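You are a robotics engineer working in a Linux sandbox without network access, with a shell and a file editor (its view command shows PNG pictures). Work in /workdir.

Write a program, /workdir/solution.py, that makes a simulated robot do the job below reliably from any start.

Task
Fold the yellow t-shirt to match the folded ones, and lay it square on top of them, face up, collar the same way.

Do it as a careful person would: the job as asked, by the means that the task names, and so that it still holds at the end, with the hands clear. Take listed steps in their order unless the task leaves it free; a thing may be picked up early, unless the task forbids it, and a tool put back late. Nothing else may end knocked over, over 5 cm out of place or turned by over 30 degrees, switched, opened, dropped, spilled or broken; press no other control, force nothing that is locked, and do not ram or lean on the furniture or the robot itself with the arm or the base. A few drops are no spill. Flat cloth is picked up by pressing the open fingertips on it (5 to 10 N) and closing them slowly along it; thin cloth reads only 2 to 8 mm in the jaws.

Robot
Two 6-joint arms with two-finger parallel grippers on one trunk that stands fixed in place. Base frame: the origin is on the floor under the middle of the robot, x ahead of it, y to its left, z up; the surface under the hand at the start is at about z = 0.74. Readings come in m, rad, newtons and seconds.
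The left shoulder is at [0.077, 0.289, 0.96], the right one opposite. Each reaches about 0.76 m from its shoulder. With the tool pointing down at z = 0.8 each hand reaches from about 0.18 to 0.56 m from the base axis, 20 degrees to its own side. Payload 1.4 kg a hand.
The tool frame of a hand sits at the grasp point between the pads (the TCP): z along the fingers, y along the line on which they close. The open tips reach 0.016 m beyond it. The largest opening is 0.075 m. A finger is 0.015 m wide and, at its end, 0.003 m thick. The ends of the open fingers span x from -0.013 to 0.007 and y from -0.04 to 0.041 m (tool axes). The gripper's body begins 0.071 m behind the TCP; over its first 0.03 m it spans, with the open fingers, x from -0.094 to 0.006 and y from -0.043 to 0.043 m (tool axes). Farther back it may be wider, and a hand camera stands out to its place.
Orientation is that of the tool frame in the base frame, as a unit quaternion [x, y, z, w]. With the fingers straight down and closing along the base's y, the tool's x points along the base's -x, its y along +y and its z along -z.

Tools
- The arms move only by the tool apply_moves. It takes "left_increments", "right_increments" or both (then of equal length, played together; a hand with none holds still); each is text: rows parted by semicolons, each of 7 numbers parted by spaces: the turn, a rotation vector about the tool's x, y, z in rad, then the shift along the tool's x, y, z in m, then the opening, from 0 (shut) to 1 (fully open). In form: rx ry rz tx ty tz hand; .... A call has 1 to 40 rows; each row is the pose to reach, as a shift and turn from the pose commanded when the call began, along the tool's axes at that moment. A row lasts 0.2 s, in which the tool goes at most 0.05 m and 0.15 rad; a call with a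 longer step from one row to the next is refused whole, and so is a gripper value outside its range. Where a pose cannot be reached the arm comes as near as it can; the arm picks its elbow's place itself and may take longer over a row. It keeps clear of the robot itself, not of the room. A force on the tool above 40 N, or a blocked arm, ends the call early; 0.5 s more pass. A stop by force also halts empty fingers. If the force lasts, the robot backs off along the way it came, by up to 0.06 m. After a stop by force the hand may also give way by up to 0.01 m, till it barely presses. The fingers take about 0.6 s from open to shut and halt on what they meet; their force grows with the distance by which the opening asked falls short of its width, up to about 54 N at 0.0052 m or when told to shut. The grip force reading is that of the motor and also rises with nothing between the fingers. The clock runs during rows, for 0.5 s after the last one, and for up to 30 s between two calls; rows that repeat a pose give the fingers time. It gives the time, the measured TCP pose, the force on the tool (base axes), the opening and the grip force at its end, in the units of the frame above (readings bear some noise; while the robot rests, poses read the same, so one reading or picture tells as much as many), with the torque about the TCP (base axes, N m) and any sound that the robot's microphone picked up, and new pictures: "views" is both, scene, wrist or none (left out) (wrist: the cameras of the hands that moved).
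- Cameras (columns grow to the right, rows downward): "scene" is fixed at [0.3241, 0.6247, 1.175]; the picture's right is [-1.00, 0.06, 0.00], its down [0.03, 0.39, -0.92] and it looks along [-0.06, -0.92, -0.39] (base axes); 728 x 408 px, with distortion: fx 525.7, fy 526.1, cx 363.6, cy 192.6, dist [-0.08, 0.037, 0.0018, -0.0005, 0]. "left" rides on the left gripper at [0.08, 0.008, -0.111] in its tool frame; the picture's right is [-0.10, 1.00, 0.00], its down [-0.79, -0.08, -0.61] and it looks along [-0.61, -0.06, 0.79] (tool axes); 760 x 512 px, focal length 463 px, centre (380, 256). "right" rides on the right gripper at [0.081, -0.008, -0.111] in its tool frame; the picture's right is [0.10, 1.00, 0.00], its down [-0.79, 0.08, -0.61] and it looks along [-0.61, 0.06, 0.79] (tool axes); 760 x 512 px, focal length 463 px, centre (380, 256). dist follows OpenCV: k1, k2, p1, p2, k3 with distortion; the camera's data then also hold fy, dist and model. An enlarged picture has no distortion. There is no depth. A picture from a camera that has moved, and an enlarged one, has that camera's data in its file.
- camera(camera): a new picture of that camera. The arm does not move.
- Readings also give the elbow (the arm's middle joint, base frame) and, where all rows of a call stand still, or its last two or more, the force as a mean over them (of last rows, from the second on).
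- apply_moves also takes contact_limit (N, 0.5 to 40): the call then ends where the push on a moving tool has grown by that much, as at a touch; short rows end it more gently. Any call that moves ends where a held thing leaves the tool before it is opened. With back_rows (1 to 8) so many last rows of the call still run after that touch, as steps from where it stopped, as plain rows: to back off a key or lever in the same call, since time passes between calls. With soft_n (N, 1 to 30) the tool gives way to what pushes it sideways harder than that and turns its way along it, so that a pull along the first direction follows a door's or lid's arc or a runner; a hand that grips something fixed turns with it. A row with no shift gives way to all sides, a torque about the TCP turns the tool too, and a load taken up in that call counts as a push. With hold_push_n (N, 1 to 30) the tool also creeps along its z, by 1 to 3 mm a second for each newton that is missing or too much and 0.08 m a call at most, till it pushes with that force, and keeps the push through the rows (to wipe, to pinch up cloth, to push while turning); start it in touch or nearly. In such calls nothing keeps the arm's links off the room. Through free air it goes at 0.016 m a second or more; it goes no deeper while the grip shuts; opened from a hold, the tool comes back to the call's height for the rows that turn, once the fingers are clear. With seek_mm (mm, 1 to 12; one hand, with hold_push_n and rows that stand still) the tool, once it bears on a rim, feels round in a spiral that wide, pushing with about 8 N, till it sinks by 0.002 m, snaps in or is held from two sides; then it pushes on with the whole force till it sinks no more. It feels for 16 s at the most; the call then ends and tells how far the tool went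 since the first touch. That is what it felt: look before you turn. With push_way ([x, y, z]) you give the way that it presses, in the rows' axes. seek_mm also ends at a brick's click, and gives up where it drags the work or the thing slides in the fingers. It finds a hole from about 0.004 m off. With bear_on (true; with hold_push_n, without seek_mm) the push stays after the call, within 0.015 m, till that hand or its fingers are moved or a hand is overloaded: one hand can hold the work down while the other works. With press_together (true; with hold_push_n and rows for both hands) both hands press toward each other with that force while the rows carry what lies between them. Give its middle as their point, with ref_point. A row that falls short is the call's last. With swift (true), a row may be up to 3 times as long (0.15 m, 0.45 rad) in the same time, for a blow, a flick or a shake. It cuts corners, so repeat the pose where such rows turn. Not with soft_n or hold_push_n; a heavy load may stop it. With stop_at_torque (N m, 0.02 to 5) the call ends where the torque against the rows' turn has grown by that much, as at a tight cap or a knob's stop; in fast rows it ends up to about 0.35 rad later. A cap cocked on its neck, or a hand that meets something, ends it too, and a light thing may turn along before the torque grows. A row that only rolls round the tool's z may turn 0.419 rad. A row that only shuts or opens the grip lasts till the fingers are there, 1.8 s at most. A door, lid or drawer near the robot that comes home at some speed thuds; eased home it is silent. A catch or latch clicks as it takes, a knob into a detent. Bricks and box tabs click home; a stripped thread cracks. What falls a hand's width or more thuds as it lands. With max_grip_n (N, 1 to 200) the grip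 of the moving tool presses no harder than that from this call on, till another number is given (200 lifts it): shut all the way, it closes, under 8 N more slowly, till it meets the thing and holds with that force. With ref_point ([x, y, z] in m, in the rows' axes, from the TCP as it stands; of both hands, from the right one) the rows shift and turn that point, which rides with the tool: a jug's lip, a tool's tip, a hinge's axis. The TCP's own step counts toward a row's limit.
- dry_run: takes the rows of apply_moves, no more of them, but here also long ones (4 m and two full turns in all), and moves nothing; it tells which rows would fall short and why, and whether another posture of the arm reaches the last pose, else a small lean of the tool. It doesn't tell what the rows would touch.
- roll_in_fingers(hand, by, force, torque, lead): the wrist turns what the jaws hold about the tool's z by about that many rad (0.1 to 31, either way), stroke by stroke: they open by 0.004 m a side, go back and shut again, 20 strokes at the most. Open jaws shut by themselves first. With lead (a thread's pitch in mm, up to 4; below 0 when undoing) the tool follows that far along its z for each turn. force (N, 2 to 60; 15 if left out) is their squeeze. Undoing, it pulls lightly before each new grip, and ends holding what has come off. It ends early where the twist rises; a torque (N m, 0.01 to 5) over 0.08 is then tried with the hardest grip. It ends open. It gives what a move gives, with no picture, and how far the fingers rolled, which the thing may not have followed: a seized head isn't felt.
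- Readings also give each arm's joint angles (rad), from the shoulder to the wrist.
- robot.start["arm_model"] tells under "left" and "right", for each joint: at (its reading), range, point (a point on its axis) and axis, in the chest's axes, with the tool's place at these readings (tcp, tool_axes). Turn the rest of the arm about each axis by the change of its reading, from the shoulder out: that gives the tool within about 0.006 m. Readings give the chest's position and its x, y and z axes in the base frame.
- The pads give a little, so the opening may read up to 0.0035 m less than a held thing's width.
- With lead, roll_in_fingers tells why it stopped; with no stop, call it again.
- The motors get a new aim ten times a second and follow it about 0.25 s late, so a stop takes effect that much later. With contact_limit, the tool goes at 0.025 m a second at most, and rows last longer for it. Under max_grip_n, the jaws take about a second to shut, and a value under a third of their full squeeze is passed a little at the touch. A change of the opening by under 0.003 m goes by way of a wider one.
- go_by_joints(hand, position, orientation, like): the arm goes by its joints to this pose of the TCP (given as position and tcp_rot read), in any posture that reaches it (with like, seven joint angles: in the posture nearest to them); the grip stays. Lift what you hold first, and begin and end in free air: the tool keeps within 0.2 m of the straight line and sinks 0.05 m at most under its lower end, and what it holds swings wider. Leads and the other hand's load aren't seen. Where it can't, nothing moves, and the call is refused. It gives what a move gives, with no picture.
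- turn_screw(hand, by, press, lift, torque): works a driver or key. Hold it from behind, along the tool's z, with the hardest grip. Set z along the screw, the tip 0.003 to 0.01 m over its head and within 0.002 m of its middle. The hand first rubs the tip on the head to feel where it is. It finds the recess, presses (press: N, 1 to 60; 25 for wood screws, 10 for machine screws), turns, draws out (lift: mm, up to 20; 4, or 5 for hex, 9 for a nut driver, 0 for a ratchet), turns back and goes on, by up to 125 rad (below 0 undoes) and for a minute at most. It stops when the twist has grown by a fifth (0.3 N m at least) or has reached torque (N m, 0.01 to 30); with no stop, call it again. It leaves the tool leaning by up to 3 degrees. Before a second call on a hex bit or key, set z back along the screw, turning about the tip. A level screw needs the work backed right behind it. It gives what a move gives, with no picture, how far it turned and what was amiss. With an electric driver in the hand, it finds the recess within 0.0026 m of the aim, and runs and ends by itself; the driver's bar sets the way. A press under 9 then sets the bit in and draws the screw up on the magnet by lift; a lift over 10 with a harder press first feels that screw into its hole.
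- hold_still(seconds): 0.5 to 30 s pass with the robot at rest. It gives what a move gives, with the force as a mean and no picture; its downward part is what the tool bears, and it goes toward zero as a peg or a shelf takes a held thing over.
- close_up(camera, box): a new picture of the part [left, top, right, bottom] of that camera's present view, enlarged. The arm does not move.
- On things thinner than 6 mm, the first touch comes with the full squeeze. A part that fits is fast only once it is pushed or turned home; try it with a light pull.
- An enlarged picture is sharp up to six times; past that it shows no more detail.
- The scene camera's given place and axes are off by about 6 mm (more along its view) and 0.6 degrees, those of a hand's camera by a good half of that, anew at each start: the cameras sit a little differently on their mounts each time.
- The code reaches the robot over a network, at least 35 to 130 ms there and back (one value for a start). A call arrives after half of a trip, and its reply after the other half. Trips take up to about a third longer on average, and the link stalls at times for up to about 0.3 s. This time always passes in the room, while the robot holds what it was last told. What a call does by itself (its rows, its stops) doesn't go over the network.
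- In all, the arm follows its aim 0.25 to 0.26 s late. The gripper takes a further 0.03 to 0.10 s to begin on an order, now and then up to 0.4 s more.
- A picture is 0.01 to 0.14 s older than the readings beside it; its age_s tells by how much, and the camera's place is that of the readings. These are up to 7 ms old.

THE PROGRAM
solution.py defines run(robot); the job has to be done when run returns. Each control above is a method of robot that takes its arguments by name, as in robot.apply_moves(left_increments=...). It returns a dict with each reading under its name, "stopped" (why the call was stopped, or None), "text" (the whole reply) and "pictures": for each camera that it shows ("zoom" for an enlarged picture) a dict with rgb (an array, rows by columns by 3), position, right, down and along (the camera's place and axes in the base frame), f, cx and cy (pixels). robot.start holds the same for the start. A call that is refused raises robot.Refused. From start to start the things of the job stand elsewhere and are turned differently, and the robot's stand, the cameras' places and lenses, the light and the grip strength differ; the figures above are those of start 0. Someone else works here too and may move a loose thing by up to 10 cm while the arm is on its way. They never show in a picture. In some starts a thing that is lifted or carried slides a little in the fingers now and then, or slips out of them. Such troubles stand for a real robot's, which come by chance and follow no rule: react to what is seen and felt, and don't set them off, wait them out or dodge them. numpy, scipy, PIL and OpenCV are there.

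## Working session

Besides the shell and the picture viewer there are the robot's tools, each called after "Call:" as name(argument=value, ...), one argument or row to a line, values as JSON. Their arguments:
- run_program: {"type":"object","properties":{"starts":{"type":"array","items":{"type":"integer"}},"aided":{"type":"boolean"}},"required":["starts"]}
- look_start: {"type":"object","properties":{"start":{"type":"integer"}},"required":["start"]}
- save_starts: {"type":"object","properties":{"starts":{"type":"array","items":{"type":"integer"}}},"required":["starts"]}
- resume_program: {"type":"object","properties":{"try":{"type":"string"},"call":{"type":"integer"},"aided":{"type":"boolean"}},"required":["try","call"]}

Start 0 reads:
t: 0.0
left_position: [0.3148, 0.1142, 0.9504]
left_tcp_rot: [0.006, 1.0, 0.001, 0.003]
left_force: [0.7, 0.3, -0.8]
left_ft_torque: [0.0, -0.02, 0.01]
left_gripper_width: 0.0749
left_grasp_force: 0.0
left_joint angles: [0.56, 0.305, 0.0, 1.587, 1.243, 1.576, 0.548]
left_elbow: [0.144, 0.2457, 1.2129]
right_position: [0.3144, -0.1066, 0.9503]
right_tcp_rot: [-0.006, 1.0, 0.006, -0.002]
right_force: [0.9, 0.2, 0.0]
right_ft_torque: [0.03, 0.02, 0.01]
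right_gripper_width: 0.0752
right_grasp_force: 0.1
right_joint angles: [0.571, 0.321, 0.0, 1.567, 1.248, 1.559, 0.559]
right_elbow: [0.1484, -0.2431, 1.2084]
chest position: [0.0, 0.0001, 0.96]
chest axes: [[1.0, 0.0, 0.0], [0.0, 1.0, 0.0], [0.0, 0.0, 1.0]]
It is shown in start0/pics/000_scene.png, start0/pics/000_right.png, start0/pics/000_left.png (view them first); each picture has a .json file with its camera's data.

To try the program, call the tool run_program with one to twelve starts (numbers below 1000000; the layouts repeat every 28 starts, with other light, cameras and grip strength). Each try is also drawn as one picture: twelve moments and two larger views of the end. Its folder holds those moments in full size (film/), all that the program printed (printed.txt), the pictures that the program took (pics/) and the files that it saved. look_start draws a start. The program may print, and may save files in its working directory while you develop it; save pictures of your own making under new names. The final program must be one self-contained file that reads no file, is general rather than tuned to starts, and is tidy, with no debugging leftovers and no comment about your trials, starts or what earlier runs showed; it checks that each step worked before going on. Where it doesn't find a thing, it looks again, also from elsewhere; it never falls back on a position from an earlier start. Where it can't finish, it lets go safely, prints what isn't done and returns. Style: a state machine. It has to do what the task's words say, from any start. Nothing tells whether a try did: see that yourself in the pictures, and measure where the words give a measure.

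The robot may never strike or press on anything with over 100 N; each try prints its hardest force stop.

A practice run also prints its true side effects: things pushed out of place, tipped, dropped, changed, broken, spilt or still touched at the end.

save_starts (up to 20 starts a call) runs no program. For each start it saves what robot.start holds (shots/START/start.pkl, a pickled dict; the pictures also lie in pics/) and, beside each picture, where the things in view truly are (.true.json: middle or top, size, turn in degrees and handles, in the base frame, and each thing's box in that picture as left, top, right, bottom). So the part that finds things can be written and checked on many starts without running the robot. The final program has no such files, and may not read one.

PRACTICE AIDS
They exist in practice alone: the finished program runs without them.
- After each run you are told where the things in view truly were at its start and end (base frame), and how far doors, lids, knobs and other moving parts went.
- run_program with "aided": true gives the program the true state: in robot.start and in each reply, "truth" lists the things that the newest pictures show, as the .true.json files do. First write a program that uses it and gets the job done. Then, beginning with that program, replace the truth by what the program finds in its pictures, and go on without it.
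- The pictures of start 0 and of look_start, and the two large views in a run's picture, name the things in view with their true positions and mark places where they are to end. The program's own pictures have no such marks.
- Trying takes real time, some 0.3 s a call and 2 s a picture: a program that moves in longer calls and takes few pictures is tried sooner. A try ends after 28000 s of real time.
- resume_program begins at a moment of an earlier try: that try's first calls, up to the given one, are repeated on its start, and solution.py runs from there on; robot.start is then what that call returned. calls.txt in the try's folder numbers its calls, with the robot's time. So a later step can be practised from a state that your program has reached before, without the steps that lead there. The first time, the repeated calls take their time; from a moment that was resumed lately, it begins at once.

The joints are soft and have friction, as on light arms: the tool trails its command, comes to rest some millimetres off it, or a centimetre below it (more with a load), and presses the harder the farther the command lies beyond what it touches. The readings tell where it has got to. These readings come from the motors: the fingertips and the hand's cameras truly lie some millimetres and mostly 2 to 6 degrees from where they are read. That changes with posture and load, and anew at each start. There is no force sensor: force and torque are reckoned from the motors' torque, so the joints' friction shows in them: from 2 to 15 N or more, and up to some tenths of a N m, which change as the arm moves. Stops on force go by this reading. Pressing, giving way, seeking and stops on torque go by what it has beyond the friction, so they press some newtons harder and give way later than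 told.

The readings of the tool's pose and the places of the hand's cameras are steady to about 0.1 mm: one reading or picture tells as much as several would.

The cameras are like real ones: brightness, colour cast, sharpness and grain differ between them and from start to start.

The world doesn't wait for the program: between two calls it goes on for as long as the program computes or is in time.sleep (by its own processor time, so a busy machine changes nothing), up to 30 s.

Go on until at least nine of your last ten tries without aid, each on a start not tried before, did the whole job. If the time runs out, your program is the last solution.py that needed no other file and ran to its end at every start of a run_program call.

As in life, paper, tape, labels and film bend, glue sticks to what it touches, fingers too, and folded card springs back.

```bash
cd /workdir; ls -laR . | head -50; cat start0/pics/*.json; nproc; free -g; python3 -c "import cv2, numpy, scipy; print(cv2.__version__, numpy.__version__, scipy.__version__)"
```

```text
.:
total 16
drwxr-xr-x  4 agent agent 4096 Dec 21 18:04 .
drwxr-xr-x 22 root  root  4096 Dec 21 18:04 ..
drwxr-xr-x  2 agent agent 4096 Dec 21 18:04 pics
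drwxr-xr-x  3 agent agent 4096 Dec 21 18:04 start0

./pics:
total 8
drwxr-xr-x 2 agent agent 4096 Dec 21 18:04 .
drwxr-xr-x 4 agent agent 4096 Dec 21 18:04 ..

./start0:
total 12
drwxr-xr-x 3 agent agent 4096 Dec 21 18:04 .
drwxr-xr-x 4 agent agent 4096 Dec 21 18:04 ..
drwxr-xr-x 2 agent agent 4096 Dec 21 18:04 pics

./start0/pics:
total 1404
drwxr-xr-x 2 agent agent   4096 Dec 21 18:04 .
drwxr-xr-x 3 agent agent   4096 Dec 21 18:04 ..
-rw-r--r-- 1 agent agent    197 Jan  1  1970 000_left.json
-rw-r--r-- 1 agent agent 573175 Jan  1  1970 000_left.png
-rw-r--r-- 1 agent agent    199 Jan  1  1970 000_right.json
-rw-r--r-- 1 agent agent 518272 Jan  1  1970 000_right.png
-rw-r--r-- 1 agent agent    271 Jan  1  1970 000_scene.json
-rw-r--r-- 1 agent agent 321393 Jan  1  1970 000_scene.png
{"position": [0.2334, 0.123, 1.0604], "right": [0.1097, 0.994, 0.0036], "down": [0.7815, -0.0885, 0.6177], "along": [0.6143, -0.0649, -0.7865], "f": 462.9, "cx": 380.0, "cy": 256.0, "age_s": 0.043}{"position": [0.2341, -0.1168, 1.0616], "right": [-0.1098, 0.9939, 0.0139], "down": [0.7875, 0.0784, 0.6113], "along": [0.6065, 0.0779, -0.7912], "f": 462.9, "cx": 380.0, "cy": 256.0, "age_s": 0.024}{"position": [0.3241, 0.6247, 1.175], "right": [-0.9979, 0.0646, 0.0], "down": [0.0255, 0.3936, -0.9189], "along": [-0.0593, -0.917, -0.3944], "f": 525.7, "cx": 363.6, "cy": 192.6, "fy": 526.1, "dist": [-0.08, 0.037, 0.0018, -0.0005, 0], "model": "radial", "age_s": 0.03}2
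               total        used        free      shared  buff/cache   available
Mem:               3           0           3           0           0           3
Swap:              0           0           0
4.12.0 2.3.5 1.16.1
```

View /workdir/start0/pics/000_scene.png

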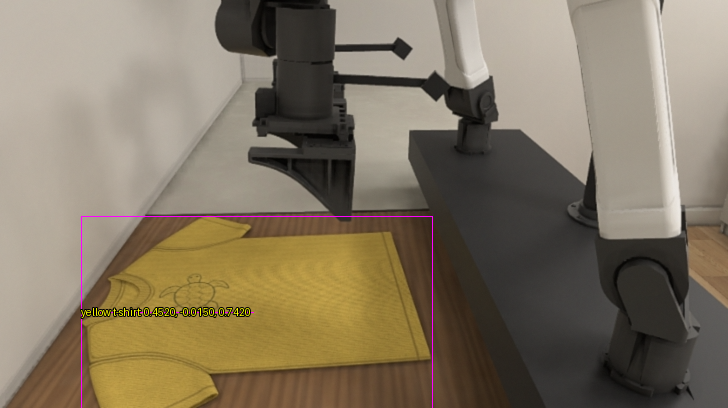

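View /workdir/start0/pics/000_right.png

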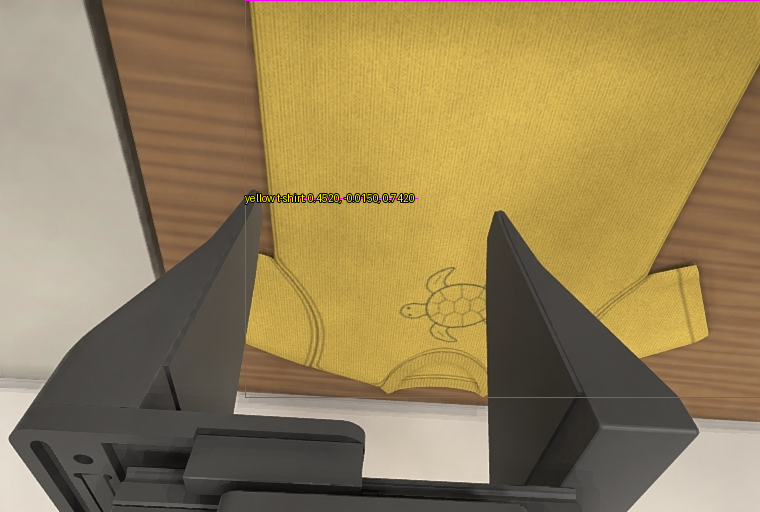

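View /workdir/start0/pics/000_left.png

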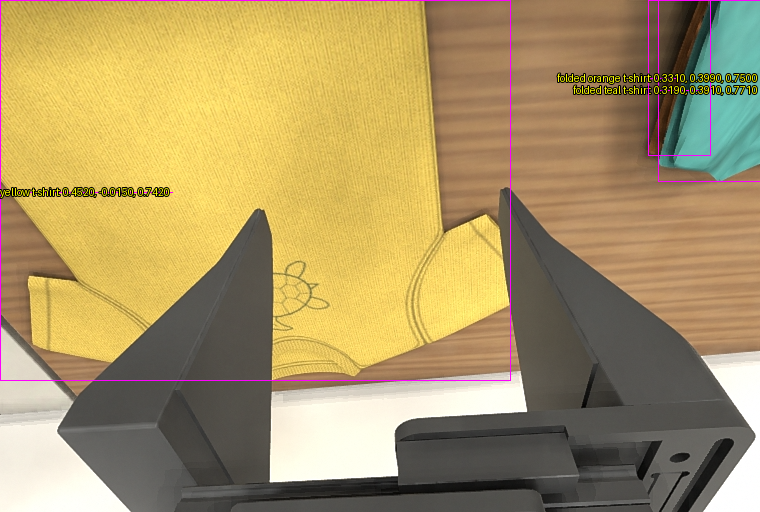

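Call:
save_starts(
  starts=[0,1,2,3,4,5,6,7,8,9,10,11,12,13],
)

```text
shots/0: start.pkl, pics/000_scene.true.json, pics/000_right.true.json, pics/000_left.true.json
shots/1: start.pkl, pics/000_scene.true.json, pics/000_right.true.json, pics/000_left.true.json
shots/2: start.pkl, pics/000_scene.true.json, pics/000_right.true.json, pics/000_left.true.json
shots/3: start.pkl, pics/000_scene.true.json, pics/000_right.true.json, pics/000_left.true.json
shots/4: start.pkl, pics/000_scene.true.json, pics/000_right.true.json, pics/000_left.true.json
shots/5: start.pkl, pics/000_scene.true.json, pics/000_right.true.json, pics/000_left.true.json
shots/6: start.pkl, pics/000_scene.true.json, pics/000_right.true.json, pics/000_left.true.json
shots/7: start.pkl, pics/000_scene.true.json, pics/000_right.true.json, pics/000_left.true.json
shots/8: start.pkl, pics/000_scene.true.json, pics/000_right.true.json, pics/000_left.true.json
shots/9: start.pkl, pics/000_scene.true.json, pics/000_right.true.json, pics/000_left.true.json
shots/10: start.pkl, pics/000_scene.true.json, pics/000_right.true.json, pics/000_left.true.json
shots/11: start.pkl, pics/000_scene.true.json, pics/000_right.true.json, pics/000_left.true.json
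shots/12: start.pkl, pics/000_scene.true.json, pics/000_right.true.json, pics/000_left.true.json
shots/13: start.pkl, pics/000_scene.true.json, pics/000_right.true.json, pics/000_left.true.json
```

Call:
look_start(
  start=1,
)

```text
t: 0.0
left_position: [0.309, 0.1326, 0.9505]
left_tcp_rot: [0.004, 1.0, 0.004, 0.006]
left_force: [0.4, -0.5, 0.3]
left_ft_torque: [0.01, -0.03, -0.01]
left_gripper_width: 0.0751
left_grasp_force: 0.0
left_joint angles: [0.525, 0.248, 0.0, 1.66, 1.225, 1.583, 0.517]
left_elbow: [0.1335, 0.257, 1.2174]
right_position: [0.3083, -0.1274, 0.999]
right_tcp_rot: [-0.009, 1.0, -0.003, 0.001]
right_force: [-0.1, 0.6, 0.3]
right_ft_torque: [-0.04, -0.01, -0.01]
right_gripper_width: 0.075
right_grasp_force: 0.1
right_joint angles: [0.538, 0.264, 0.0, 1.45, 1.429, 1.578, 0.52]
right_elbow: [0.1346, -0.2544, 1.2161]
chest position: [-0.0001, -0.0, 0.96]
chest axes: [[1.0, 0.0004, 0.0], [-0.0004, 1.0, 0.0], [0.0, 0.0, 1.0]]
pictures: runs/002_start1/pics/000_scene.png, runs/002_start1/pics/000_right.png, runs/002_start1/pics/000_left.png
```

Call:
save_starts(
  starts=[14,15,16,17,18,19,20,21,22,23,24,25,26,27],
)

```text
shots/14: start.pkl, pics/000_scene.true.json, pics/000_right.true.json, pics/000_left.true.json
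shots/15: start.pkl, pics/000_scene.true.json, pics/000_right.true.json, pics/000_left.true.json
shots/16: start.pkl, pics/000_scene.true.json, pics/000_right.true.json, pics/000_left.true.json
shots/17: start.pkl, pics/000_scene.true.json, pics/000_right.true.json, pics/000_left.true.json
shots/18: start.pkl, pics/000_scene.true.json, pics/000_right.true.json, pics/000_left.true.json
shots/19: start.pkl, pics/000_scene.true.json, pics/000_right.true.json, pics/000_left.true.json
shots/20: start.pkl, pics/000_scene.true.json, pics/000_right.true.json, pics/000_left.true.json
shots/21: start.pkl, pics/000_scene.true.json, pics/000_right.true.json, pics/000_left.true.json
shots/22: start.pkl, pics/000_scene.true.json, pics/000_right.true.json, pics/000_left.true.json
shots/23: start.pkl, pics/000_scene.true.json, pics/000_right.true.json, pics/000_left.true.json
shots/24: start.pkl, pics/000_scene.true.json, pics/000_right.true.json, pics/000_left.true.json
shots/25: start.pkl, pics/000_scene.true.json, pics/000_right.true.json, pics/000_left.true.json
shots/26: start.pkl, pics/000_scene.true.json, pics/000_right.true.json, pics/000_left.true.json
shots/27: start.pkl, pics/000_scene.true.json, pics/000_right.true.json, pics/000_left.true.json
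```

```bash
cd /workdir; ls shots/0 shots/0/pics; cat shots/0/pics/*.true.json; python3 -c "
import pickle
s=pickle.load(open('shots/0/start.pkl','rb'))
for k,v in s.items():
    if k=='pictures':
        for c,p in v.items(): print(c,{a:(b if a!='rgb' else b.shape) for a,b in p.items()})
    else: print(k,':',v)
"
```

```text
shots/0:
pics
start.pkl

shots/0/pics:
000_left.json
000_left.png
000_left.true.json
000_right.json
000_right.png
000_right.true.json
000_scene.json
000_scene.png
000_scene.true.json
{"time_s": 0.0, "things": [{"name": "yellow t-shirt", "centre": [0.452, -0.015, 0.742], "corners": [[0.214, 0.142, 0.742], [0.228, -0.191, 0.742], [0.577, -0.262, 0.743], [0.556, 0.242, 0.743]], "top_z": 0.748, "box": [0, 0, 510, 380]}, {"name": "folded teal t-shirt", "centre": [0.319, 0.391, 0.771], "size": [0.189, 0.229, 0.021], "yaw": -85.0, "tilt": 0, "foot_top_z": [0.761, 0.782], "box": [658, 0, 760, 181]}, {"name": "folded orange t-shirt", "centre": [0.331, 0.399, 0.75], "size": [0.189, 0.229, 0.021], "yaw": -88.0, "tilt": 0, "foot_top_z": [0.738, 0.762], "box": [648, 0, 710, 155]}]}{"time_s": 0.0, "things": [{"name": "yellow t-shirt", "centre": [0.452, -0.015, 0.742], "corners": [[0.214, 0.142, 0.742], [0.228, -0.191, 0.742], [0.577, -0.262, 0.743], [0.556, 0.242, 0.743]], "top_z": 0.748, "box": [245, 0, 760, 397]}, {"name": "folded teal t-shirt", "centre": [0.319, 0.391, 0.771], "size": [0.189, 0.229, 0.021], "yaw": -85.0, "tilt": 0, "foot_top_z": [0.761, 0.782]}, {"name": "folded orange t-shirt", "centre": [0.331, 0.399, 0.75], "size": [0.189, 0.229, 0.021], "yaw": -88.0, "tilt": 0, "foot_top_z": [0.738, 0.762]}]}{"time_s": 0.0, "things": [{"name": "yellow t-shirt", "centre": [0.452, -0.015, 0.742], "corners": [[0.214, 0.142, 0.742], [0.228, -0.191, 0.742],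 [0.577, -0.262, 0.743], [0.556, 0.242, 0.743]], "top_z": 0.748, "box": [81, 216, 432, 414]}, {"name": "folded teal t-shirt", "centre": [0.319, 0.391, 0.771], "size": [0.189, 0.229, 0.021], "yaw": -85.0, "tilt": 0, "foot_top_z": [0.761, 0.782]}, {"name": "folded orange t-shirt", "centre": [0.331, 0.399, 0.75], "size": [0.189, 0.229, 0.021], "yaw": -88.0, "tilt": 0, "foot_top_z": [0.738, 0.762]}]}stopped : None
text : t: 0.0
left_position: [0.3148, 0.1142, 0.9504]
left_tcp_rot: [0.006, 1.0, 0.001, 0.003]
left_force: [0.7, 0.3, -0.8]
left_ft_torque: [0.0, -0.02, 0.01]
left_gripper_width: 0.0749
left_grasp_force: 0.0
left_joint angles: [0.56, 0.305, 0.0, 1.587, 1.243, 1.576, 0.548]
left_elbow: [0.144, 0.2457, 1.2129]
right_position: [0.3144, -0.1066, 0.9503]
right_tcp_rot: [-0.006, 1.0, 0.006, -0.002]
right_force: [0.9, 0.2, 0.0]
right_ft_torque: [0.03, 0.02, 0.01]
right_gripper_width: 0.0752
right_grasp_force: 0.1
right_joint angles: [0.571, 0.321, 0.0, 1.567, 1.248, 1.559, 0.559]
right_elbow: [0.1484, -0.2431, 1.2084]
chest position: [0.0, 0.0001, 0.96]
chest axes: [[1.0, 0.0, 0.0], [0.0, 1.0, 0.0], [0.0, 0.0, 1.0]]
t : 0.0
left_position : [0.3148, 0.1142, 0.9504]
left_tcp_rot : [0.006, 1.0, 0.001, 0.003]
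left_force : [0.7, 0.3, -0.8]
left_ft_torque : [0.0, -0.02, 0.01]
left_gripper_width : 0.0749
left_grasp_force : 0.0
left_joint angles : [0.56, 0.305, 0.0, 1.587, 1.243, 1.576, 0.548]
left_elbow : [0.144, 0.2457, 1.2129]
right_position : [0.3144, -0.1066, 0.9503]
right_tcp_rot : [-0.006, 1.0, 0.006, -0.002]
right_force : [0.9, 0.2, 0.0]
right_ft_torque : [0.03, 0.02, 0.01]
right_gripper_width : 0.0752
right_grasp_force : 0.1
right_joint angles : [0.571, 0.321, 0.0, 1.567, 1.248, 1.559, 0.559]
right_elbow : [0.1484, -0.2431, 1.2084]
chest position : [0.0, 0.0001, 0.96]
chest axes : [[1.0, 0.0, 0.0], [0.0, 1.0, 0.0], [0.0, 0.0, 1.0]]
scene {'position': array([0.3241, 0.6247, 1.175 ]), 'right': array([-0.9979,  0.0646,  0.    ]), 'down': array([ 0.0255,  0.3936, -0.9189]), 'along': array([-0.0593, -0.917 , -0.3944]), 'f': 525.7, 'cx': 363.6, 'cy': 192.6, 'fy': 526.1, 'dist': array([-0.08  ,  0.037 ,  0.0018, -0.0005,  0.    ]), 'model': 'radial', 'age_s': 0.03, 'rgb': (408, 728, 3)}
right {'position': array([ 0.2341, -0.1168,  1.0616]), 'right': array([-0.1098,  0.9939,  0.0139]), 'down': array([0.7875, 0.0784, 0.6113]), 'along': array([ 0.6065,  0.0779, -0.7912]), 'f': 462.9, 'cx': 380.0, 'cy': 256.0, 'age_s': 0.024, 'rgb': (512, 760, 3)}
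left {'position': array([0.2334, 0.123 , 1.0604]), 'right': array([0.1097, 0.994 , 0.0036]), 'down': array([ 0.7815, -0.0885,  0.6177]), 'along': array([ 0.6143, -0.0649, -0.7865]), 'f': 462.9, 'cx': 380.0, 'cy': 256.0, 'age_s': 0.043, 'rgb': (512, 760, 3)}
arm_model : {'left': {'at': [0.56008, 0.30613, 0.0, 1.5872, 1.24337, 1.57603, 0.54803], 'range': [[-2.58309, 3.01942], [-1.53589, 2.05949], [0.0, 0.0], [0.03491, 3.05433], [-1.53589, 1.53589], [0.03491, 3.10669], [-2.05949, 2.05949]], 'point': [[0.06, 0.3, -0.0409], [0.0769, 0.2894, 0.0], [0.0769, 0.2894, 0.0], [0.1443, 0.2471, 0.2517], [0.3573, 0.1135, 0.231], [0.3911, 0.0924, 0.1572], [0.3579, 0.1134, 0.1217]], 'axis': [[0.0, 0.0, -1.0], [0.5313, 0.8472, 0.0], [0.0, 0.0, 0.0], [0.5313, 0.8472, 0.0], [0.5313, 0.8472, 0.0], [0.8472, -0.5313, 0.005], [-0.0069, -0.0017, 1.0]], 'slides': [False, False, False, False, False, False, False], 'tcp': [0.3148, 0.1142, -0.0096], 'tool_axes': [[-0.9999, 0.0121, -0.0069], [0.0121, 0.9999, 0.0018], [0.0069, 0.0017, -1.0]]}, 'right': {'at': [0.5709, 0.32166, 0.0, 1.56748, 1.24826, 1.55823, 0.55833], 'range': [[-2.58309, 3.01942], [-1.53589, 2.05949], [0.0, 0.0], [0.03491, 3.05433], [-1.53589, 1.53589], [0.03491, 3.10669], [-2.05949, 2.05949]], 'point': [[0.06, -0.3, -0.0409], [0.0768, -0.2892, 0.0], [0.0768, -0.2892, 0.0], [0.147, -0.2441, 0.2505], [0.3586, -0.1082, 0.2308], [0.3921, -0.0867, 0.1569], [0.3588, -0.1076, 0.1215]], 'axis': [[0.0, 0.0, 1.0], [-0.5404, 0.8414, 0.0], [0.0, 0.0, 0.0], [-0.5404, 0.8414, 0.0], [-0.5404, 0.8414, 0.0], [-0.8414, -0.5404, -0.0042], [-0.0033, 0.0128, -0.9999]], 'slides': [False, False, False, False, False, False, False], 'tcp': [0.3144, -0.1065, -0.0094], 'tool_axes': [[-0.9999, -0.0126, 0.0031], [-0.0125, 0.9998, 0.0128], [-0.0033, 0.0128, -0.9999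]]}}
```

```bash
cd /workdir; mkdir -p dev; cat > dev/ov.py <<'E'
import pickle,json,numpy as np,cv2
rows=[]
for s in range(28):
    st=pickle.load(open(f'shots/{s}/start.pkl','rb'))
    tr=json.load(open(f'shots/{s}/pics/000_left.true.json'))
    print(s,st['left_position'],st['right_position'],st['pictures']['scene']['position'],st['pictures']['scene']['along'])
    for t in tr['things']:
        print('   ',{k:v for k,v in t.items() if k!='box'})
    ims=[cv2.resize(st['pictures'][c]['rgb'][:,:,::-1],(480,300)) for c in ('scene','left','right')]
    im=np.hstack(ims); cv2.putText(im,str(s),(5,25),0,1,(0,0,255),2)
    rows.append(im)
for k in range(0,28,5):
    cv2.imwrite(f'dev/ov{k//5}.png',np.vstack(rows[k:k+5]))
E
python3 dev/ov.py
```

```text
0 [0.3148, 0.1142, 0.9504] [0.3144, -0.1066, 0.9503] [0.3241 0.6247 1.175 ] [-0.0593 -0.917  -0.3944]
    {'name': 'yellow t-shirt', 'centre': [0.452, -0.015, 0.742], 'corners': [[0.214, 0.142, 0.742], [0.228, -0.191, 0.742], [0.577, -0.262, 0.743], [0.556, 0.242, 0.743]], 'top_z': 0.748}
    {'name': 'folded teal t-shirt', 'centre': [0.319, 0.391, 0.771], 'size': [0.189, 0.229, 0.021], 'yaw': -85.0, 'tilt': 0, 'foot_top_z': [0.761, 0.782]}
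    {'name': 'folded orange t-shirt', 'centre': [0.331, 0.399, 0.75], 'size': [0.189, 0.229, 0.021], 'yaw': -88.0, 'tilt': 0, 'foot_top_z': [0.738, 0.762]}
1 [0.309, 0.1326, 0.9505] [0.3083, -0.1274, 0.999] [ 0.446  -0.5797  1.177 ] [-0.2509  0.8903 -0.38  ]
    {'name': 'yellow t-shirt', 'centre': [0.421, 0.025, 0.742], 'corners': [[0.182, 0.181, 0.742], [0.198, -0.152, 0.742], [0.548, -0.221, 0.743], [0.524, 0.283, 0.743]], 'top_z': 0.748}
    {'name': 'folded teal t-shirt', 'centre': [0.306, 0.423, 0.771], 'size': [0.189, 0.229, 0.021], 'yaw': -92.0, 'tilt': 0, 'foot_top_z': [0.761, 0.782]}
    {'name': 'folded orange t-shirt', 'centre': [0.316, 0.424, 0.75], 'size': [0.189, 0.229, 0.021], 'yaw': -95.0, 'tilt': 0, 'foot_top_z': [0.738, 0.762]}
2 [0.2942, 0.1574, 1.018] [0.3128, -0.1086, 0.9511] [0.1881 0.6704 1.0216] [ 0.1272 -0.9756 -0.1791]
    {'name': 'yellow t-shirt', 'centre': [0.421, 0.02, 0.742], 'corners': [[0.171, 0.157, 0.742], [0.211, -0.173, 0.742], [0.565, -0.217, 0.743], [0.505, 0.284, 0.743]], 'top_z': 0.748}
    {'name': 'folded teal t-shirt', 'centre': [0.369, 0.408, 0.771], 'size': [0.189, 0.229, 0.021], 'yaw': -74.0, 'tilt': 0, 'foot_top_z': [0.761, 0.782]}
    {'name': 'folded orange t-shirt', 'centre': [0.378, 0.419, 0.75], 'size': [0.189, 0.229, 0.021], 'yaw': -76.0, 'tilt': 0, 'foot_top_z': [0.738, 0.762]}
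3 [0.3549, 0.1677, 0.9506] [0.3567, -0.1645, 0.9504] [0.139  0.6313 1.0854] [ 0.2156 -0.9495 -0.2278]
    {'name': 'yellow t-shirt', 'centre': [0.428, 0.002, 0.742], 'corners': [[0.183, 0.148, 0.742], [0.212, -0.184, 0.742], [0.563, -0.24, 0.743], [0.521, 0.263, 0.743]], 'top_z': 0.749}
    {'name': 'folded teal t-shirt', 'centre': [0.454, 0.387, 0.771], 'size': [0.189, 0.229, 0.021], 'yaw': -79.0, 'tilt': 0, 'foot_top_z': [0.761, 0.782]}
    {'name': 'folded orange t-shirt', 'centre': [0.464, 0.399, 0.75], 'size': [0.189, 0.229, 0.021], 'yaw': -81.0, 'tilt': 0, 'foot_top_z': [0.738, 0.762]}
4 [0.2712, 0.0357, 0.9522] [0.2862, -0.1687, 1.0081] [0.1607 0.5244 1.176 ] [ 0.2438 -0.9104 -0.3343]
    {'name': 'yellow t-shirt', 'centre': [0.46, -0.121, 0.742], 'corners': [[0.217, 0.028, 0.742], [0.241, -0.304, 0.742], [0.593, -0.365, 0.743], [0.556, 0.138, 0.743]], 'top_z': 0.749}
    {'name': 'folded teal t-shirt', 'centre': [0.454, 0.327, 0.771], 'size': [0.189, 0.229, 0.021], 'yaw': -87.0, 'tilt': 0, 'foot_top_z': [0.761, 0.782]}
    {'name': 'folded orange t-shirt', 'centre': [0.464, 0.332, 0.75], 'size': [0.189, 0.229, 0.021], 'yaw': -90.0, 'tilt': 0, 'foot_top_z': [0.738, 0.762]}
5 [0.309, 0.1188, 0.9512] [0.3469, -0.1868, 0.9501] [-0.13    0.8779  1.1042] [ 0.4064 -0.8977 -0.1702]
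    {'name': 'yellow t-shirt', 'centre': [0.438, -0.028, 0.742], 'corners': [[0.187, 0.107, 0.742], [0.23, -0.223, 0.742], [0.584, -0.264, 0.742], [0.516, 0.236, 0.742]], 'top_z': 0.749}
    {'name': 'folded teal t-shirt', 'centre': [0.335, 0.346, 0.771], 'size': [0.189, 0.229, 0.021], 'yaw': -86.0, 'tilt': 0, 'foot_top_z': [0.761, 0.782]}
    {'name': 'folded orange t-shirt', 'centre': [0.347, 0.352, 0.75], 'size': [0.189, 0.229, 0.021], 'yaw': -89.0, 'tilt': 0, 'foot_top_z': [0.738, 0.762]}
6 [0.2996, 0.1518, 1.0205] [0.3036, -0.1348, 1.0033] [0.199  0.6587 1.0499] [ 0.1144 -0.9696 -0.2162]
    {'name': 'yellow t-shirt', 'centre': [0.431, 0.004, 0.742], 'corners': [[0.179, 0.137, 0.742], [0.224, -0.192, 0.742], [0.579, -0.23, 0.743], [0.51, 0.27, 0.743]], 'top_z': 0.749}
    {'name': 'folded teal t-shirt', 'centre': [0.404, 0.421, 0.771], 'size': [0.189, 0.229, 0.021], 'yaw': -95.0, 'tilt': 0, 'foot_top_z': [0.761, 0.782]}
    {'name': 'folded orange t-shirt', 'centre': [0.414, 0.42, 0.75], 'size': [0.189, 0.229, 0.021], 'yaw': -97.0, 'tilt': 0, 'foot_top_z': [0.738, 0.762]}
7 [0.3064, 0.1247, 0.9842] [0.2684, -0.0753, 1.019] [ 0.3488 -0.6052  1.1305] [-0.0985  0.9448 -0.3124]
    {'name': 'yellow t-shirt', 'centre': [0.444, 0.011, 0.742], 'corners': [[0.197, 0.153, 0.742], [0.23, -0.178, 0.742], [0.583, -0.229, 0.742], [0.533, 0.273, 0.742]], 'top_z': 0.748}
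    {'name': 'folded teal t-shirt', 'centre': [0.344, 0.402, 0.771], 'size': [0.189, 0.229, 0.021], 'yaw': -107.0, 'tilt': 0, 'foot_top_z': [0.761, 0.782]}
    {'name': 'folded orange t-shirt', 'centre': [0.353, 0.404, 0.75], 'size': [0.189, 0.229, 0.021], 'yaw': -110.0, 'tilt': 0, 'foot_top_z': [0.738, 0.762]}
8 [0.3472, 0.1903, 0.9502] [0.3193, -0.0977, 0.9501] [0.182  1.0357 1.1539] [ 0.0932 -0.9716 -0.2174]
    {'name': 'yellow t-shirt', 'centre': [0.429, 0.02, 0.742], 'corners': [[0.195, 0.183, 0.742], [0.2, -0.15, 0.742], [0.548, -0.23, 0.743], [0.54, 0.274, 0.743]], 'top_z': 0.748}
    {'name': 'folded teal t-shirt', 'centre': [0.385, 0.427, 0.771], 'size': [0.189, 0.229, 0.021], 'yaw': -83.0, 'tilt': 0, 'foot_top_z': [0.761, 0.782]}
    {'name': 'folded orange t-shirt', 'centre': [0.397, 0.437, 0.75], 'size': [0.189, 0.229, 0.021], 'yaw': -86.0, 'tilt': 0, 'foot_top_z': [0.738, 0.762]}
9 [0.3034, 0.1442, 1.0018] [0.311, -0.1148, 0.9506] [0.1961 0.6148 1.181 ] [ 0.1136 -0.9068 -0.406 ]
    {'name': 'yellow t-shirt', 'centre': [0.434, 0.008, 0.742], 'corners': [[0.205, 0.178, 0.742], [0.2, -0.155, 0.742], [0.545, -0.246, 0.743], [0.553, 0.258, 0.743]], 'top_z': 0.748}
    {'name': 'folded teal t-shirt', 'centre': [0.337, 0.401, 0.771], 'size': [0.189, 0.229, 0.021], 'yaw': -71.0, 'tilt': 0, 'foot_top_z': [0.761, 0.782]}
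    {'name': 'folded orange t-shirt', 'centre': [0.345, 0.411, 0.75], 'size': [0.189, 0.229, 0.021], 'yaw': -73.0, 'tilt': 0, 'foot_top_z': [0.738, 0.762]}
10 [0.3545, 0.1789, 0.9511] [0.3574, -0.167, 0.9501] [ 0.2086 -0.6548  1.0122] [ 0.1121  0.9808 -0.1597]
    {'name': 'yellow t-shirt', 'centre': [0.451, 0.027, 0.742], 'corners': [[0.202, 0.166, 0.742], [0.24, -0.165, 0.742], [0.593, -0.211, 0.743], [0.536, 0.29, 0.743]], 'top_z': 0.749}
    {'name': 'folded teal t-shirt', 'centre': [0.291, 0.37, 0.771], 'size': [0.189, 0.229, 0.021], 'yaw': -76.0, 'tilt': 0, 'foot_top_z': [0.761, 0.782]}
    {'name': 'folded orange t-shirt', 'centre': [0.301, 0.382, 0.75], 'size': [0.189, 0.229, 0.021], 'yaw': -79.0, 'tilt': 0, 'foot_top_z': [0.738, 0.762]}
11 [0.3191, 0.0877, 0.9515] [0.3365, -0.2038, 0.9502] [-0.26   -0.8925  1.0946] [ 0.542   0.8245 -0.1624]
    {'name': 'yellow t-shirt', 'centre': [0.412, -0.071, 0.742], 'corners': [[0.172, 0.083, 0.742], [0.19, -0.249, 0.742], [0.54, -0.317, 0.743], [0.513, 0.187, 0.743]], 'top_z': 0.748}
    {'name': 'folded teal t-shirt', 'centre': [0.384, 0.302, 0.771], 'size': [0.189, 0.229, 0.021], 'yaw': -100.0, 'tilt': 0, 'foot_top_z': [0.761, 0.782]}
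    {'name': 'folded orange t-shirt', 'centre': [0.394, 0.3, 0.75], 'size': [0.189, 0.229, 0.021], 'yaw': -102.0, 'tilt': 0, 'foot_top_z': [0.738, 0.762]}
12 [0.3178, 0.0935, 0.9511] [0.3534, -0.1759, 0.9506] [-0.1039 -0.5745  1.016 ] [ 0.5892  0.7932 -0.1537]
    {'name': 'yellow t-shirt', 'centre': [0.418, -0.025, 0.742], 'corners': [[0.177, 0.127, 0.742], [0.197, -0.205, 0.742], [0.548, -0.269, 0.743], [0.517, 0.234, 0.743]], 'top_z': 0.748}
    {'name': 'folded teal t-shirt', 'centre': [0.397, 0.341, 0.771], 'size': [0.189, 0.229, 0.021], 'yaw': -77.0, 'tilt': 0, 'foot_top_z': [0.761, 0.782]}
    {'name': 'folded orange t-shirt', 'centre': [0.407, 0.353, 0.75], 'size': [0.189, 0.229, 0.021], 'yaw': -79.0, 'tilt': 0, 'foot_top_z': [0.738, 0.762]}
13 [0.3185, 0.1032, 0.9503] [0.3543, -0.1725, 0.9504] [-0.2382  0.7697  1.1585] [ 0.5669 -0.795  -0.2159]
    {'name': 'yellow t-shirt', 'centre': [0.495, -0.024, 0.742], 'corners': [[0.248, 0.117, 0.742], [0.282, -0.214, 0.742], [0.635, -0.264, 0.743], [0.583, 0.238, 0.743]], 'top_z': 0.748}
    {'name': 'folded teal t-shirt', 'centre': [0.456, 0.348, 0.771], 'size': [0.189, 0.229, 0.021], 'yaw': -93.0, 'tilt': 0, 'foot_top_z': [0.761, 0.782]}
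    {'name': 'folded orange t-shirt', 'centre': [0.466, 0.348, 0.75], 'size': [0.189, 0.229, 0.021], 'yaw': -96.0, 'tilt': 0, 'foot_top_z': [0.738, 0.762]}
14 [0.2705, 0.0532, 0.9803] [0.3388, -0.199, 0.9507] [0.1644 0.526  1.1362] [ 0.241  -0.9278 -0.2849]
    {'name': 'yellow t-shirt', 'centre': [0.476, -0.121, 0.742], 'corners': [[0.23, 0.023, 0.742], [0.261, -0.309, 0.742], [0.614, -0.362, 0.743], [0.567, 0.14, 0.743]], 'top_z': 0.749}
    {'name': 'folded teal t-shirt', 'centre': [0.349, 0.253, 0.771], 'size': [0.189, 0.229, 0.021], 'yaw': -83.0, 'tilt': 0, 'foot_top_z': [0.761, 0.782]}
    {'name': 'folded orange t-shirt', 'centre': [0.36, 0.262, 0.75], 'size': [0.189, 0.229, 0.021], 'yaw': -86.0, 'tilt': 0, 'foot_top_z': [0.738, 0.762]}
15 [0.3062, 0.132, 0.9498] [0.317, -0.0984, 0.951] [-0.0253 -0.5107  1.178 ] [ 0.459   0.8202 -0.3415]
    {'name': 'yellow t-shirt', 'centre': [0.41, 0.037, 0.742], 'corners': [[0.166, 0.184, 0.742], [0.192, -0.148, 0.742], [0.544, -0.206, 0.742], [0.504, 0.297, 0.744]], 'top_z': 0.748}
    {'name': 'folded teal t-shirt', 'centre': [0.33, 0.395, 0.771], 'size': [0.189, 0.229, 0.021], 'yaw': -67.0, 'tilt': 0, 'foot_top_z': [0.761, 0.782]}
    {'name': 'folded orange t-shirt', 'centre': [0.338, 0.402, 0.75], 'size': [0.189, 0.229, 0.021], 'yaw': -70.0, 'tilt': 0, 'foot_top_z': [0.738, 0.762]}
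16 [0.3584, 0.1701, 0.9502] [0.3147, -0.1031, 0.9775] [ 0.4935 -0.5467  1.1899] [-0.3141  0.8561 -0.4103]
    {'name': 'yellow t-shirt', 'centre': [0.446, 0.034, 0.742], 'corners': [[0.204, 0.186, 0.742], [0.226, -0.147, 0.742], [0.577, -0.21, 0.743], [0.544, 0.294, 0.743]], 'top_z': 0.748}
    {'name': 'folded teal t-shirt', 'centre': [0.284, 0.432, 0.771], 'size': [0.189, 0.229, 0.021], 'yaw': -88.0, 'tilt': 0, 'foot_top_z': [0.761, 0.782]}
    {'name': 'folded orange t-shirt', 'centre': [0.294, 0.437, 0.75], 'size': [0.189, 0.229, 0.021], 'yaw': -90.0, 'tilt': 0, 'foot_top_z': [0.738, 0.762]}
17 [0.3508, 0.1849, 0.9508] [0.302, -0.1395, 0.9793] [0.1816 0.6285 1.1831] [ 0.1379 -0.9223 -0.361 ]
    {'name': 'yellow t-shirt', 'centre': [0.433, 0.01, 0.742], 'corners': [[0.201, 0.176, 0.742], [0.202, -0.157, 0.742], [0.548, -0.242, 0.743], [0.547, 0.262, 0.743]], 'top_z': 0.748}
    {'name': 'folded teal t-shirt', 'centre': [0.457, 0.415, 0.771], 'size': [0.189, 0.229, 0.021], 'yaw': -98.0, 'tilt': 0, 'foot_top_z': [0.761, 0.782]}
    {'name': 'folded orange t-shirt', 'centre': [0.466, 0.411, 0.75], 'size': [0.189, 0.229, 0.021], 'yaw': -101.0, 'tilt': 0, 'foot_top_z': [0.738, 0.762]}
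18 [0.307, 0.1255, 0.9509] [0.3039, -0.1332, 0.9949] [0.4878 0.6382 1.0216] [-0.2262 -0.9628 -0.1481]
    {'name': 'yellow t-shirt', 'centre': [0.471, -0.031, 0.742], 'corners': [[0.241, 0.138, 0.742], [0.238, -0.195, 0.742], [0.584, -0.284, 0.743], [0.588, 0.22, 0.743]], 'top_z': 0.749}
    {'name': 'folded teal t-shirt', 'centre': [0.385, 0.335, 0.771], 'size': [0.189, 0.229, 0.021], 'yaw': -74.0, 'tilt': 0, 'foot_top_z': [0.761, 0.782]}
    {'name': 'folded orange t-shirt', 'centre': [0.395, 0.347, 0.75], 'size': [0.189, 0.229, 0.021], 'yaw': -77.0, 'tilt': 0, 'foot_top_z': [0.738, 0.762]}
19 [0.3228, 0.0782, 0.9512] [0.332, -0.2131, 0.9933] [0.5942 0.4967 1.1685] [-0.4062 -0.8244 -0.394 ]
    {'name': 'yellow t-shirt', 'centre': [0.482, -0.042, 0.742], 'corners': [[0.232, 0.095, 0.742], [0.273, -0.236, 0.742], [0.627, -0.279, 0.743], [0.565, 0.222, 0.743]], 'top_z': 0.748}
    {'name': 'folded teal t-shirt', 'centre': [0.419, 0.356, 0.771], 'size': [0.189, 0.229, 0.021], 'yaw': -80.0, 'tilt': 0, 'foot_top_z': [0.761, 0.782]}
    {'name': 'folded orange t-shirt', 'centre': [0.43, 0.368, 0.75], 'size': [0.189, 0.229, 0.021], 'yaw': -83.0, 'tilt': 0, 'foot_top_z': [0.738, 0.762]}
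20 [0.3072, 0.1424, 0.9832] [0.2979, -0.1493, 1.0027] [0.5407 0.5984 1.0284] [-0.3735 -0.9129 -0.1648]
    {'name': 'yellow t-shirt', 'centre': [0.44, -0.018, 0.742], 'corners': [[0.196, 0.128, 0.742], [0.223, -0.203, 0.742], [0.575, -0.261, 0.743], [0.534, 0.242, 0.743]], 'top_z': 0.748}
    {'name': 'folded teal t-shirt', 'centre': [0.425, 0.396, 0.771], 'size': [0.189, 0.229, 0.021], 'yaw': -69.0, 'tilt': 0, 'foot_top_z': [0.761, 0.782]}
    {'name': 'folded orange t-shirt', 'centre': [0.433, 0.405, 0.75], 'size': [0.189, 0.229, 0.021], 'yaw': -72.0, 'tilt': 0, 'foot_top_z': [0.738, 0.762]}
21 [0.3083, 0.122, 0.9491] [0.3067, -0.1295, 0.9854] [0.5261 0.5957 1.034 ] [-0.3716 -0.9115 -0.1761]
    {'name': 'yellow t-shirt', 'centre': [0.419, -0.007, 0.742], 'corners': [[0.19, 0.162, 0.742], [0.186, -0.171, 0.742], [0.531, -0.261, 0.743], [0.537, 0.244, 0.743]], 'top_z': 0.749}
    {'name': 'folded teal t-shirt', 'centre': [0.35, 0.392, 0.771], 'size': [0.189, 0.229, 0.021], 'yaw': -77.0, 'tilt': 0, 'foot_top_z': [0.761, 0.782]}
    {'name': 'folded orange t-shirt', 'centre': [0.36, 0.404, 0.75], 'size': [0.189, 0.229, 0.021], 'yaw': -79.0, 'tilt': 0, 'foot_top_z': [0.738, 0.762]}
22 [0.313, 0.1252, 0.9502] [0.2994, -0.1445, 1.0] [-0.17    0.8718  1.1424] [ 0.4422 -0.873  -0.2057]
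    {'name': 'yellow t-shirt', 'centre': [0.419, -0.009, 0.742], 'corners': [[0.187, 0.157, 0.742], [0.188, -0.176, 0.742], [0.535, -0.261, 0.743], [0.533, 0.244, 0.743]], 'top_z': 0.748}
    {'name': 'folded teal t-shirt', 'centre': [0.34, 0.403, 0.771], 'size': [0.189, 0.229, 0.021], 'yaw': -74.0, 'tilt': 0, 'foot_top_z': [0.761, 0.782]}
    {'name': 'folded orange t-shirt', 'centre': [0.349, 0.415, 0.75], 'size': [0.189, 0.229, 0.021], 'yaw': -77.0, 'tilt': 0, 'foot_top_z': [0.738, 0.762]}
23 [0.3076, 0.1246, 0.9495] [0.306, -0.1305, 0.9719] [ 0.5657 -0.6077  1.0581] [-0.3872  0.8992 -0.204 ]
    {'name': 'yellow t-shirt', 'centre': [0.449, 0.025, 0.742], 'corners': [[0.206, 0.175, 0.742], [0.23, -0.157, 0.742], [0.581, -0.218, 0.742], [0.545, 0.285, 0.743]], 'top_z': 0.749}
    {'name': 'folded teal t-shirt', 'centre': [0.298, 0.372, 0.771], 'size': [0.189, 0.229, 0.021], 'yaw': -88.0, 'tilt': 0, 'foot_top_z': [0.761, 0.782]}
    {'name': 'folded orange t-shirt', 'centre': [0.308, 0.377, 0.75], 'size': [0.189, 0.229, 0.021], 'yaw': -91.0, 'tilt': 0, 'foot_top_z': [0.738, 0.762]}
24 [0.267, 0.0491, 0.9532] [0.2922, -0.1616, 1.0159] [0.2205 0.5605 1.1557] [ 0.1567 -0.9355 -0.3167]
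    {'name': 'yellow t-shirt', 'centre': [0.488, -0.08, 0.742], 'corners': [[0.255, 0.085, 0.742], [0.258, -0.248, 0.742], [0.605, -0.331, 0.743], [0.6, 0.173, 0.743]], 'top_z': 0.749}
    {'name': 'folded teal t-shirt', 'centre': [0.478, 0.343, 0.771], 'size': [0.189, 0.229, 0.021], 'yaw': -89.0, 'tilt': 0, 'foot_top_z': [0.761, 0.782]}
    {'name': 'folded orange t-shirt', 'centre': [0.488, 0.347, 0.75], 'size': [0.189, 0.229, 0.021], 'yaw': -91.0, 'tilt': 0, 'foot_top_z': [0.738, 0.762]}
25 [0.2721, 0.0321, 0.9524] [0.3442, -0.1897, 0.9498] [0.1319 0.5391 1.0843] [ 0.2897 -0.933  -0.2135]
    {'name': 'yellow t-shirt', 'centre': [0.489, -0.113, 0.742], 'corners': [[0.249, 0.042, 0.742], [0.266, -0.291, 0.742], [0.616, -0.359, 0.743], [0.591, 0.145, 0.743]], 'top_z': 0.748}
    {'name': 'folded teal t-shirt', 'centre': [0.387, 0.331, 0.771], 'size': [0.189, 0.229, 0.021], 'yaw': -92.0, 'tilt': 0, 'foot_top_z': [0.761, 0.782]}
    {'name': 'folded orange t-shirt', 'centre': [0.397, 0.332, 0.75], 'size': [0.189, 0.229, 0.021], 'yaw': -95.0, 'tilt': 0, 'foot_top_z': [0.738, 0.762]}
26 [0.342, 0.1954, 0.9504] [0.252, -0.0963, 1.0071] [ 0.416  -0.9344  1.1071] [-0.1436  0.9701 -0.1958]
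    {'name': 'yellow t-shirt', 'centre': [0.411, -0.008, 0.742], 'corners': [[0.173, 0.149, 0.742], [0.187, -0.183, 0.742], [0.535, -0.255, 0.743], [0.515, 0.249, 0.743]], 'top_z': 0.749}
    {'name': 'folded teal t-shirt', 'centre': [0.335, 0.412, 0.771], 'size': [0.189, 0.229, 0.021], 'yaw': -97.0, 'tilt': 0, 'foot_top_z': [0.761, 0.782]}
    {'name': 'folded orange t-shirt', 'centre': [0.345, 0.408, 0.75], 'size': [0.189, 0.229, 0.021], 'yaw': -99.0, 'tilt': 0, 'foot_top_z': [0.738, 0.762]}
27 [0.2674, 0.0426, 0.9732] [0.3763, -0.2548, 0.9504] [0.0912 0.4255 1.1861] [ 0.4494 -0.8163 -0.3629]
    {'name': 'yellow t-shirt', 'centre': [0.524, -0.087, 0.742], 'corners': [[0.285, 0.068, 0.742], [0.301, -0.264, 0.742], [0.651, -0.333, 0.743], [0.626, 0.171, 0.743]], 'top_z': 0.748}
    {'name': 'folded teal t-shirt', 'centre': [0.465, 0.321, 0.771], 'size': [0.189, 0.229, 0.021], 'yaw': -89.0, 'tilt': 0, 'foot_top_z': [0.761, 0.782]}
    {'name': 'folded orange t-shirt', 'centre': [0.475, 0.324, 0.75], 'size': [0.189, 0.229, 0.021], 'yaw': -92.0, 'tilt': 0, 'foot_top_z': [0.738, 0.762]}
```

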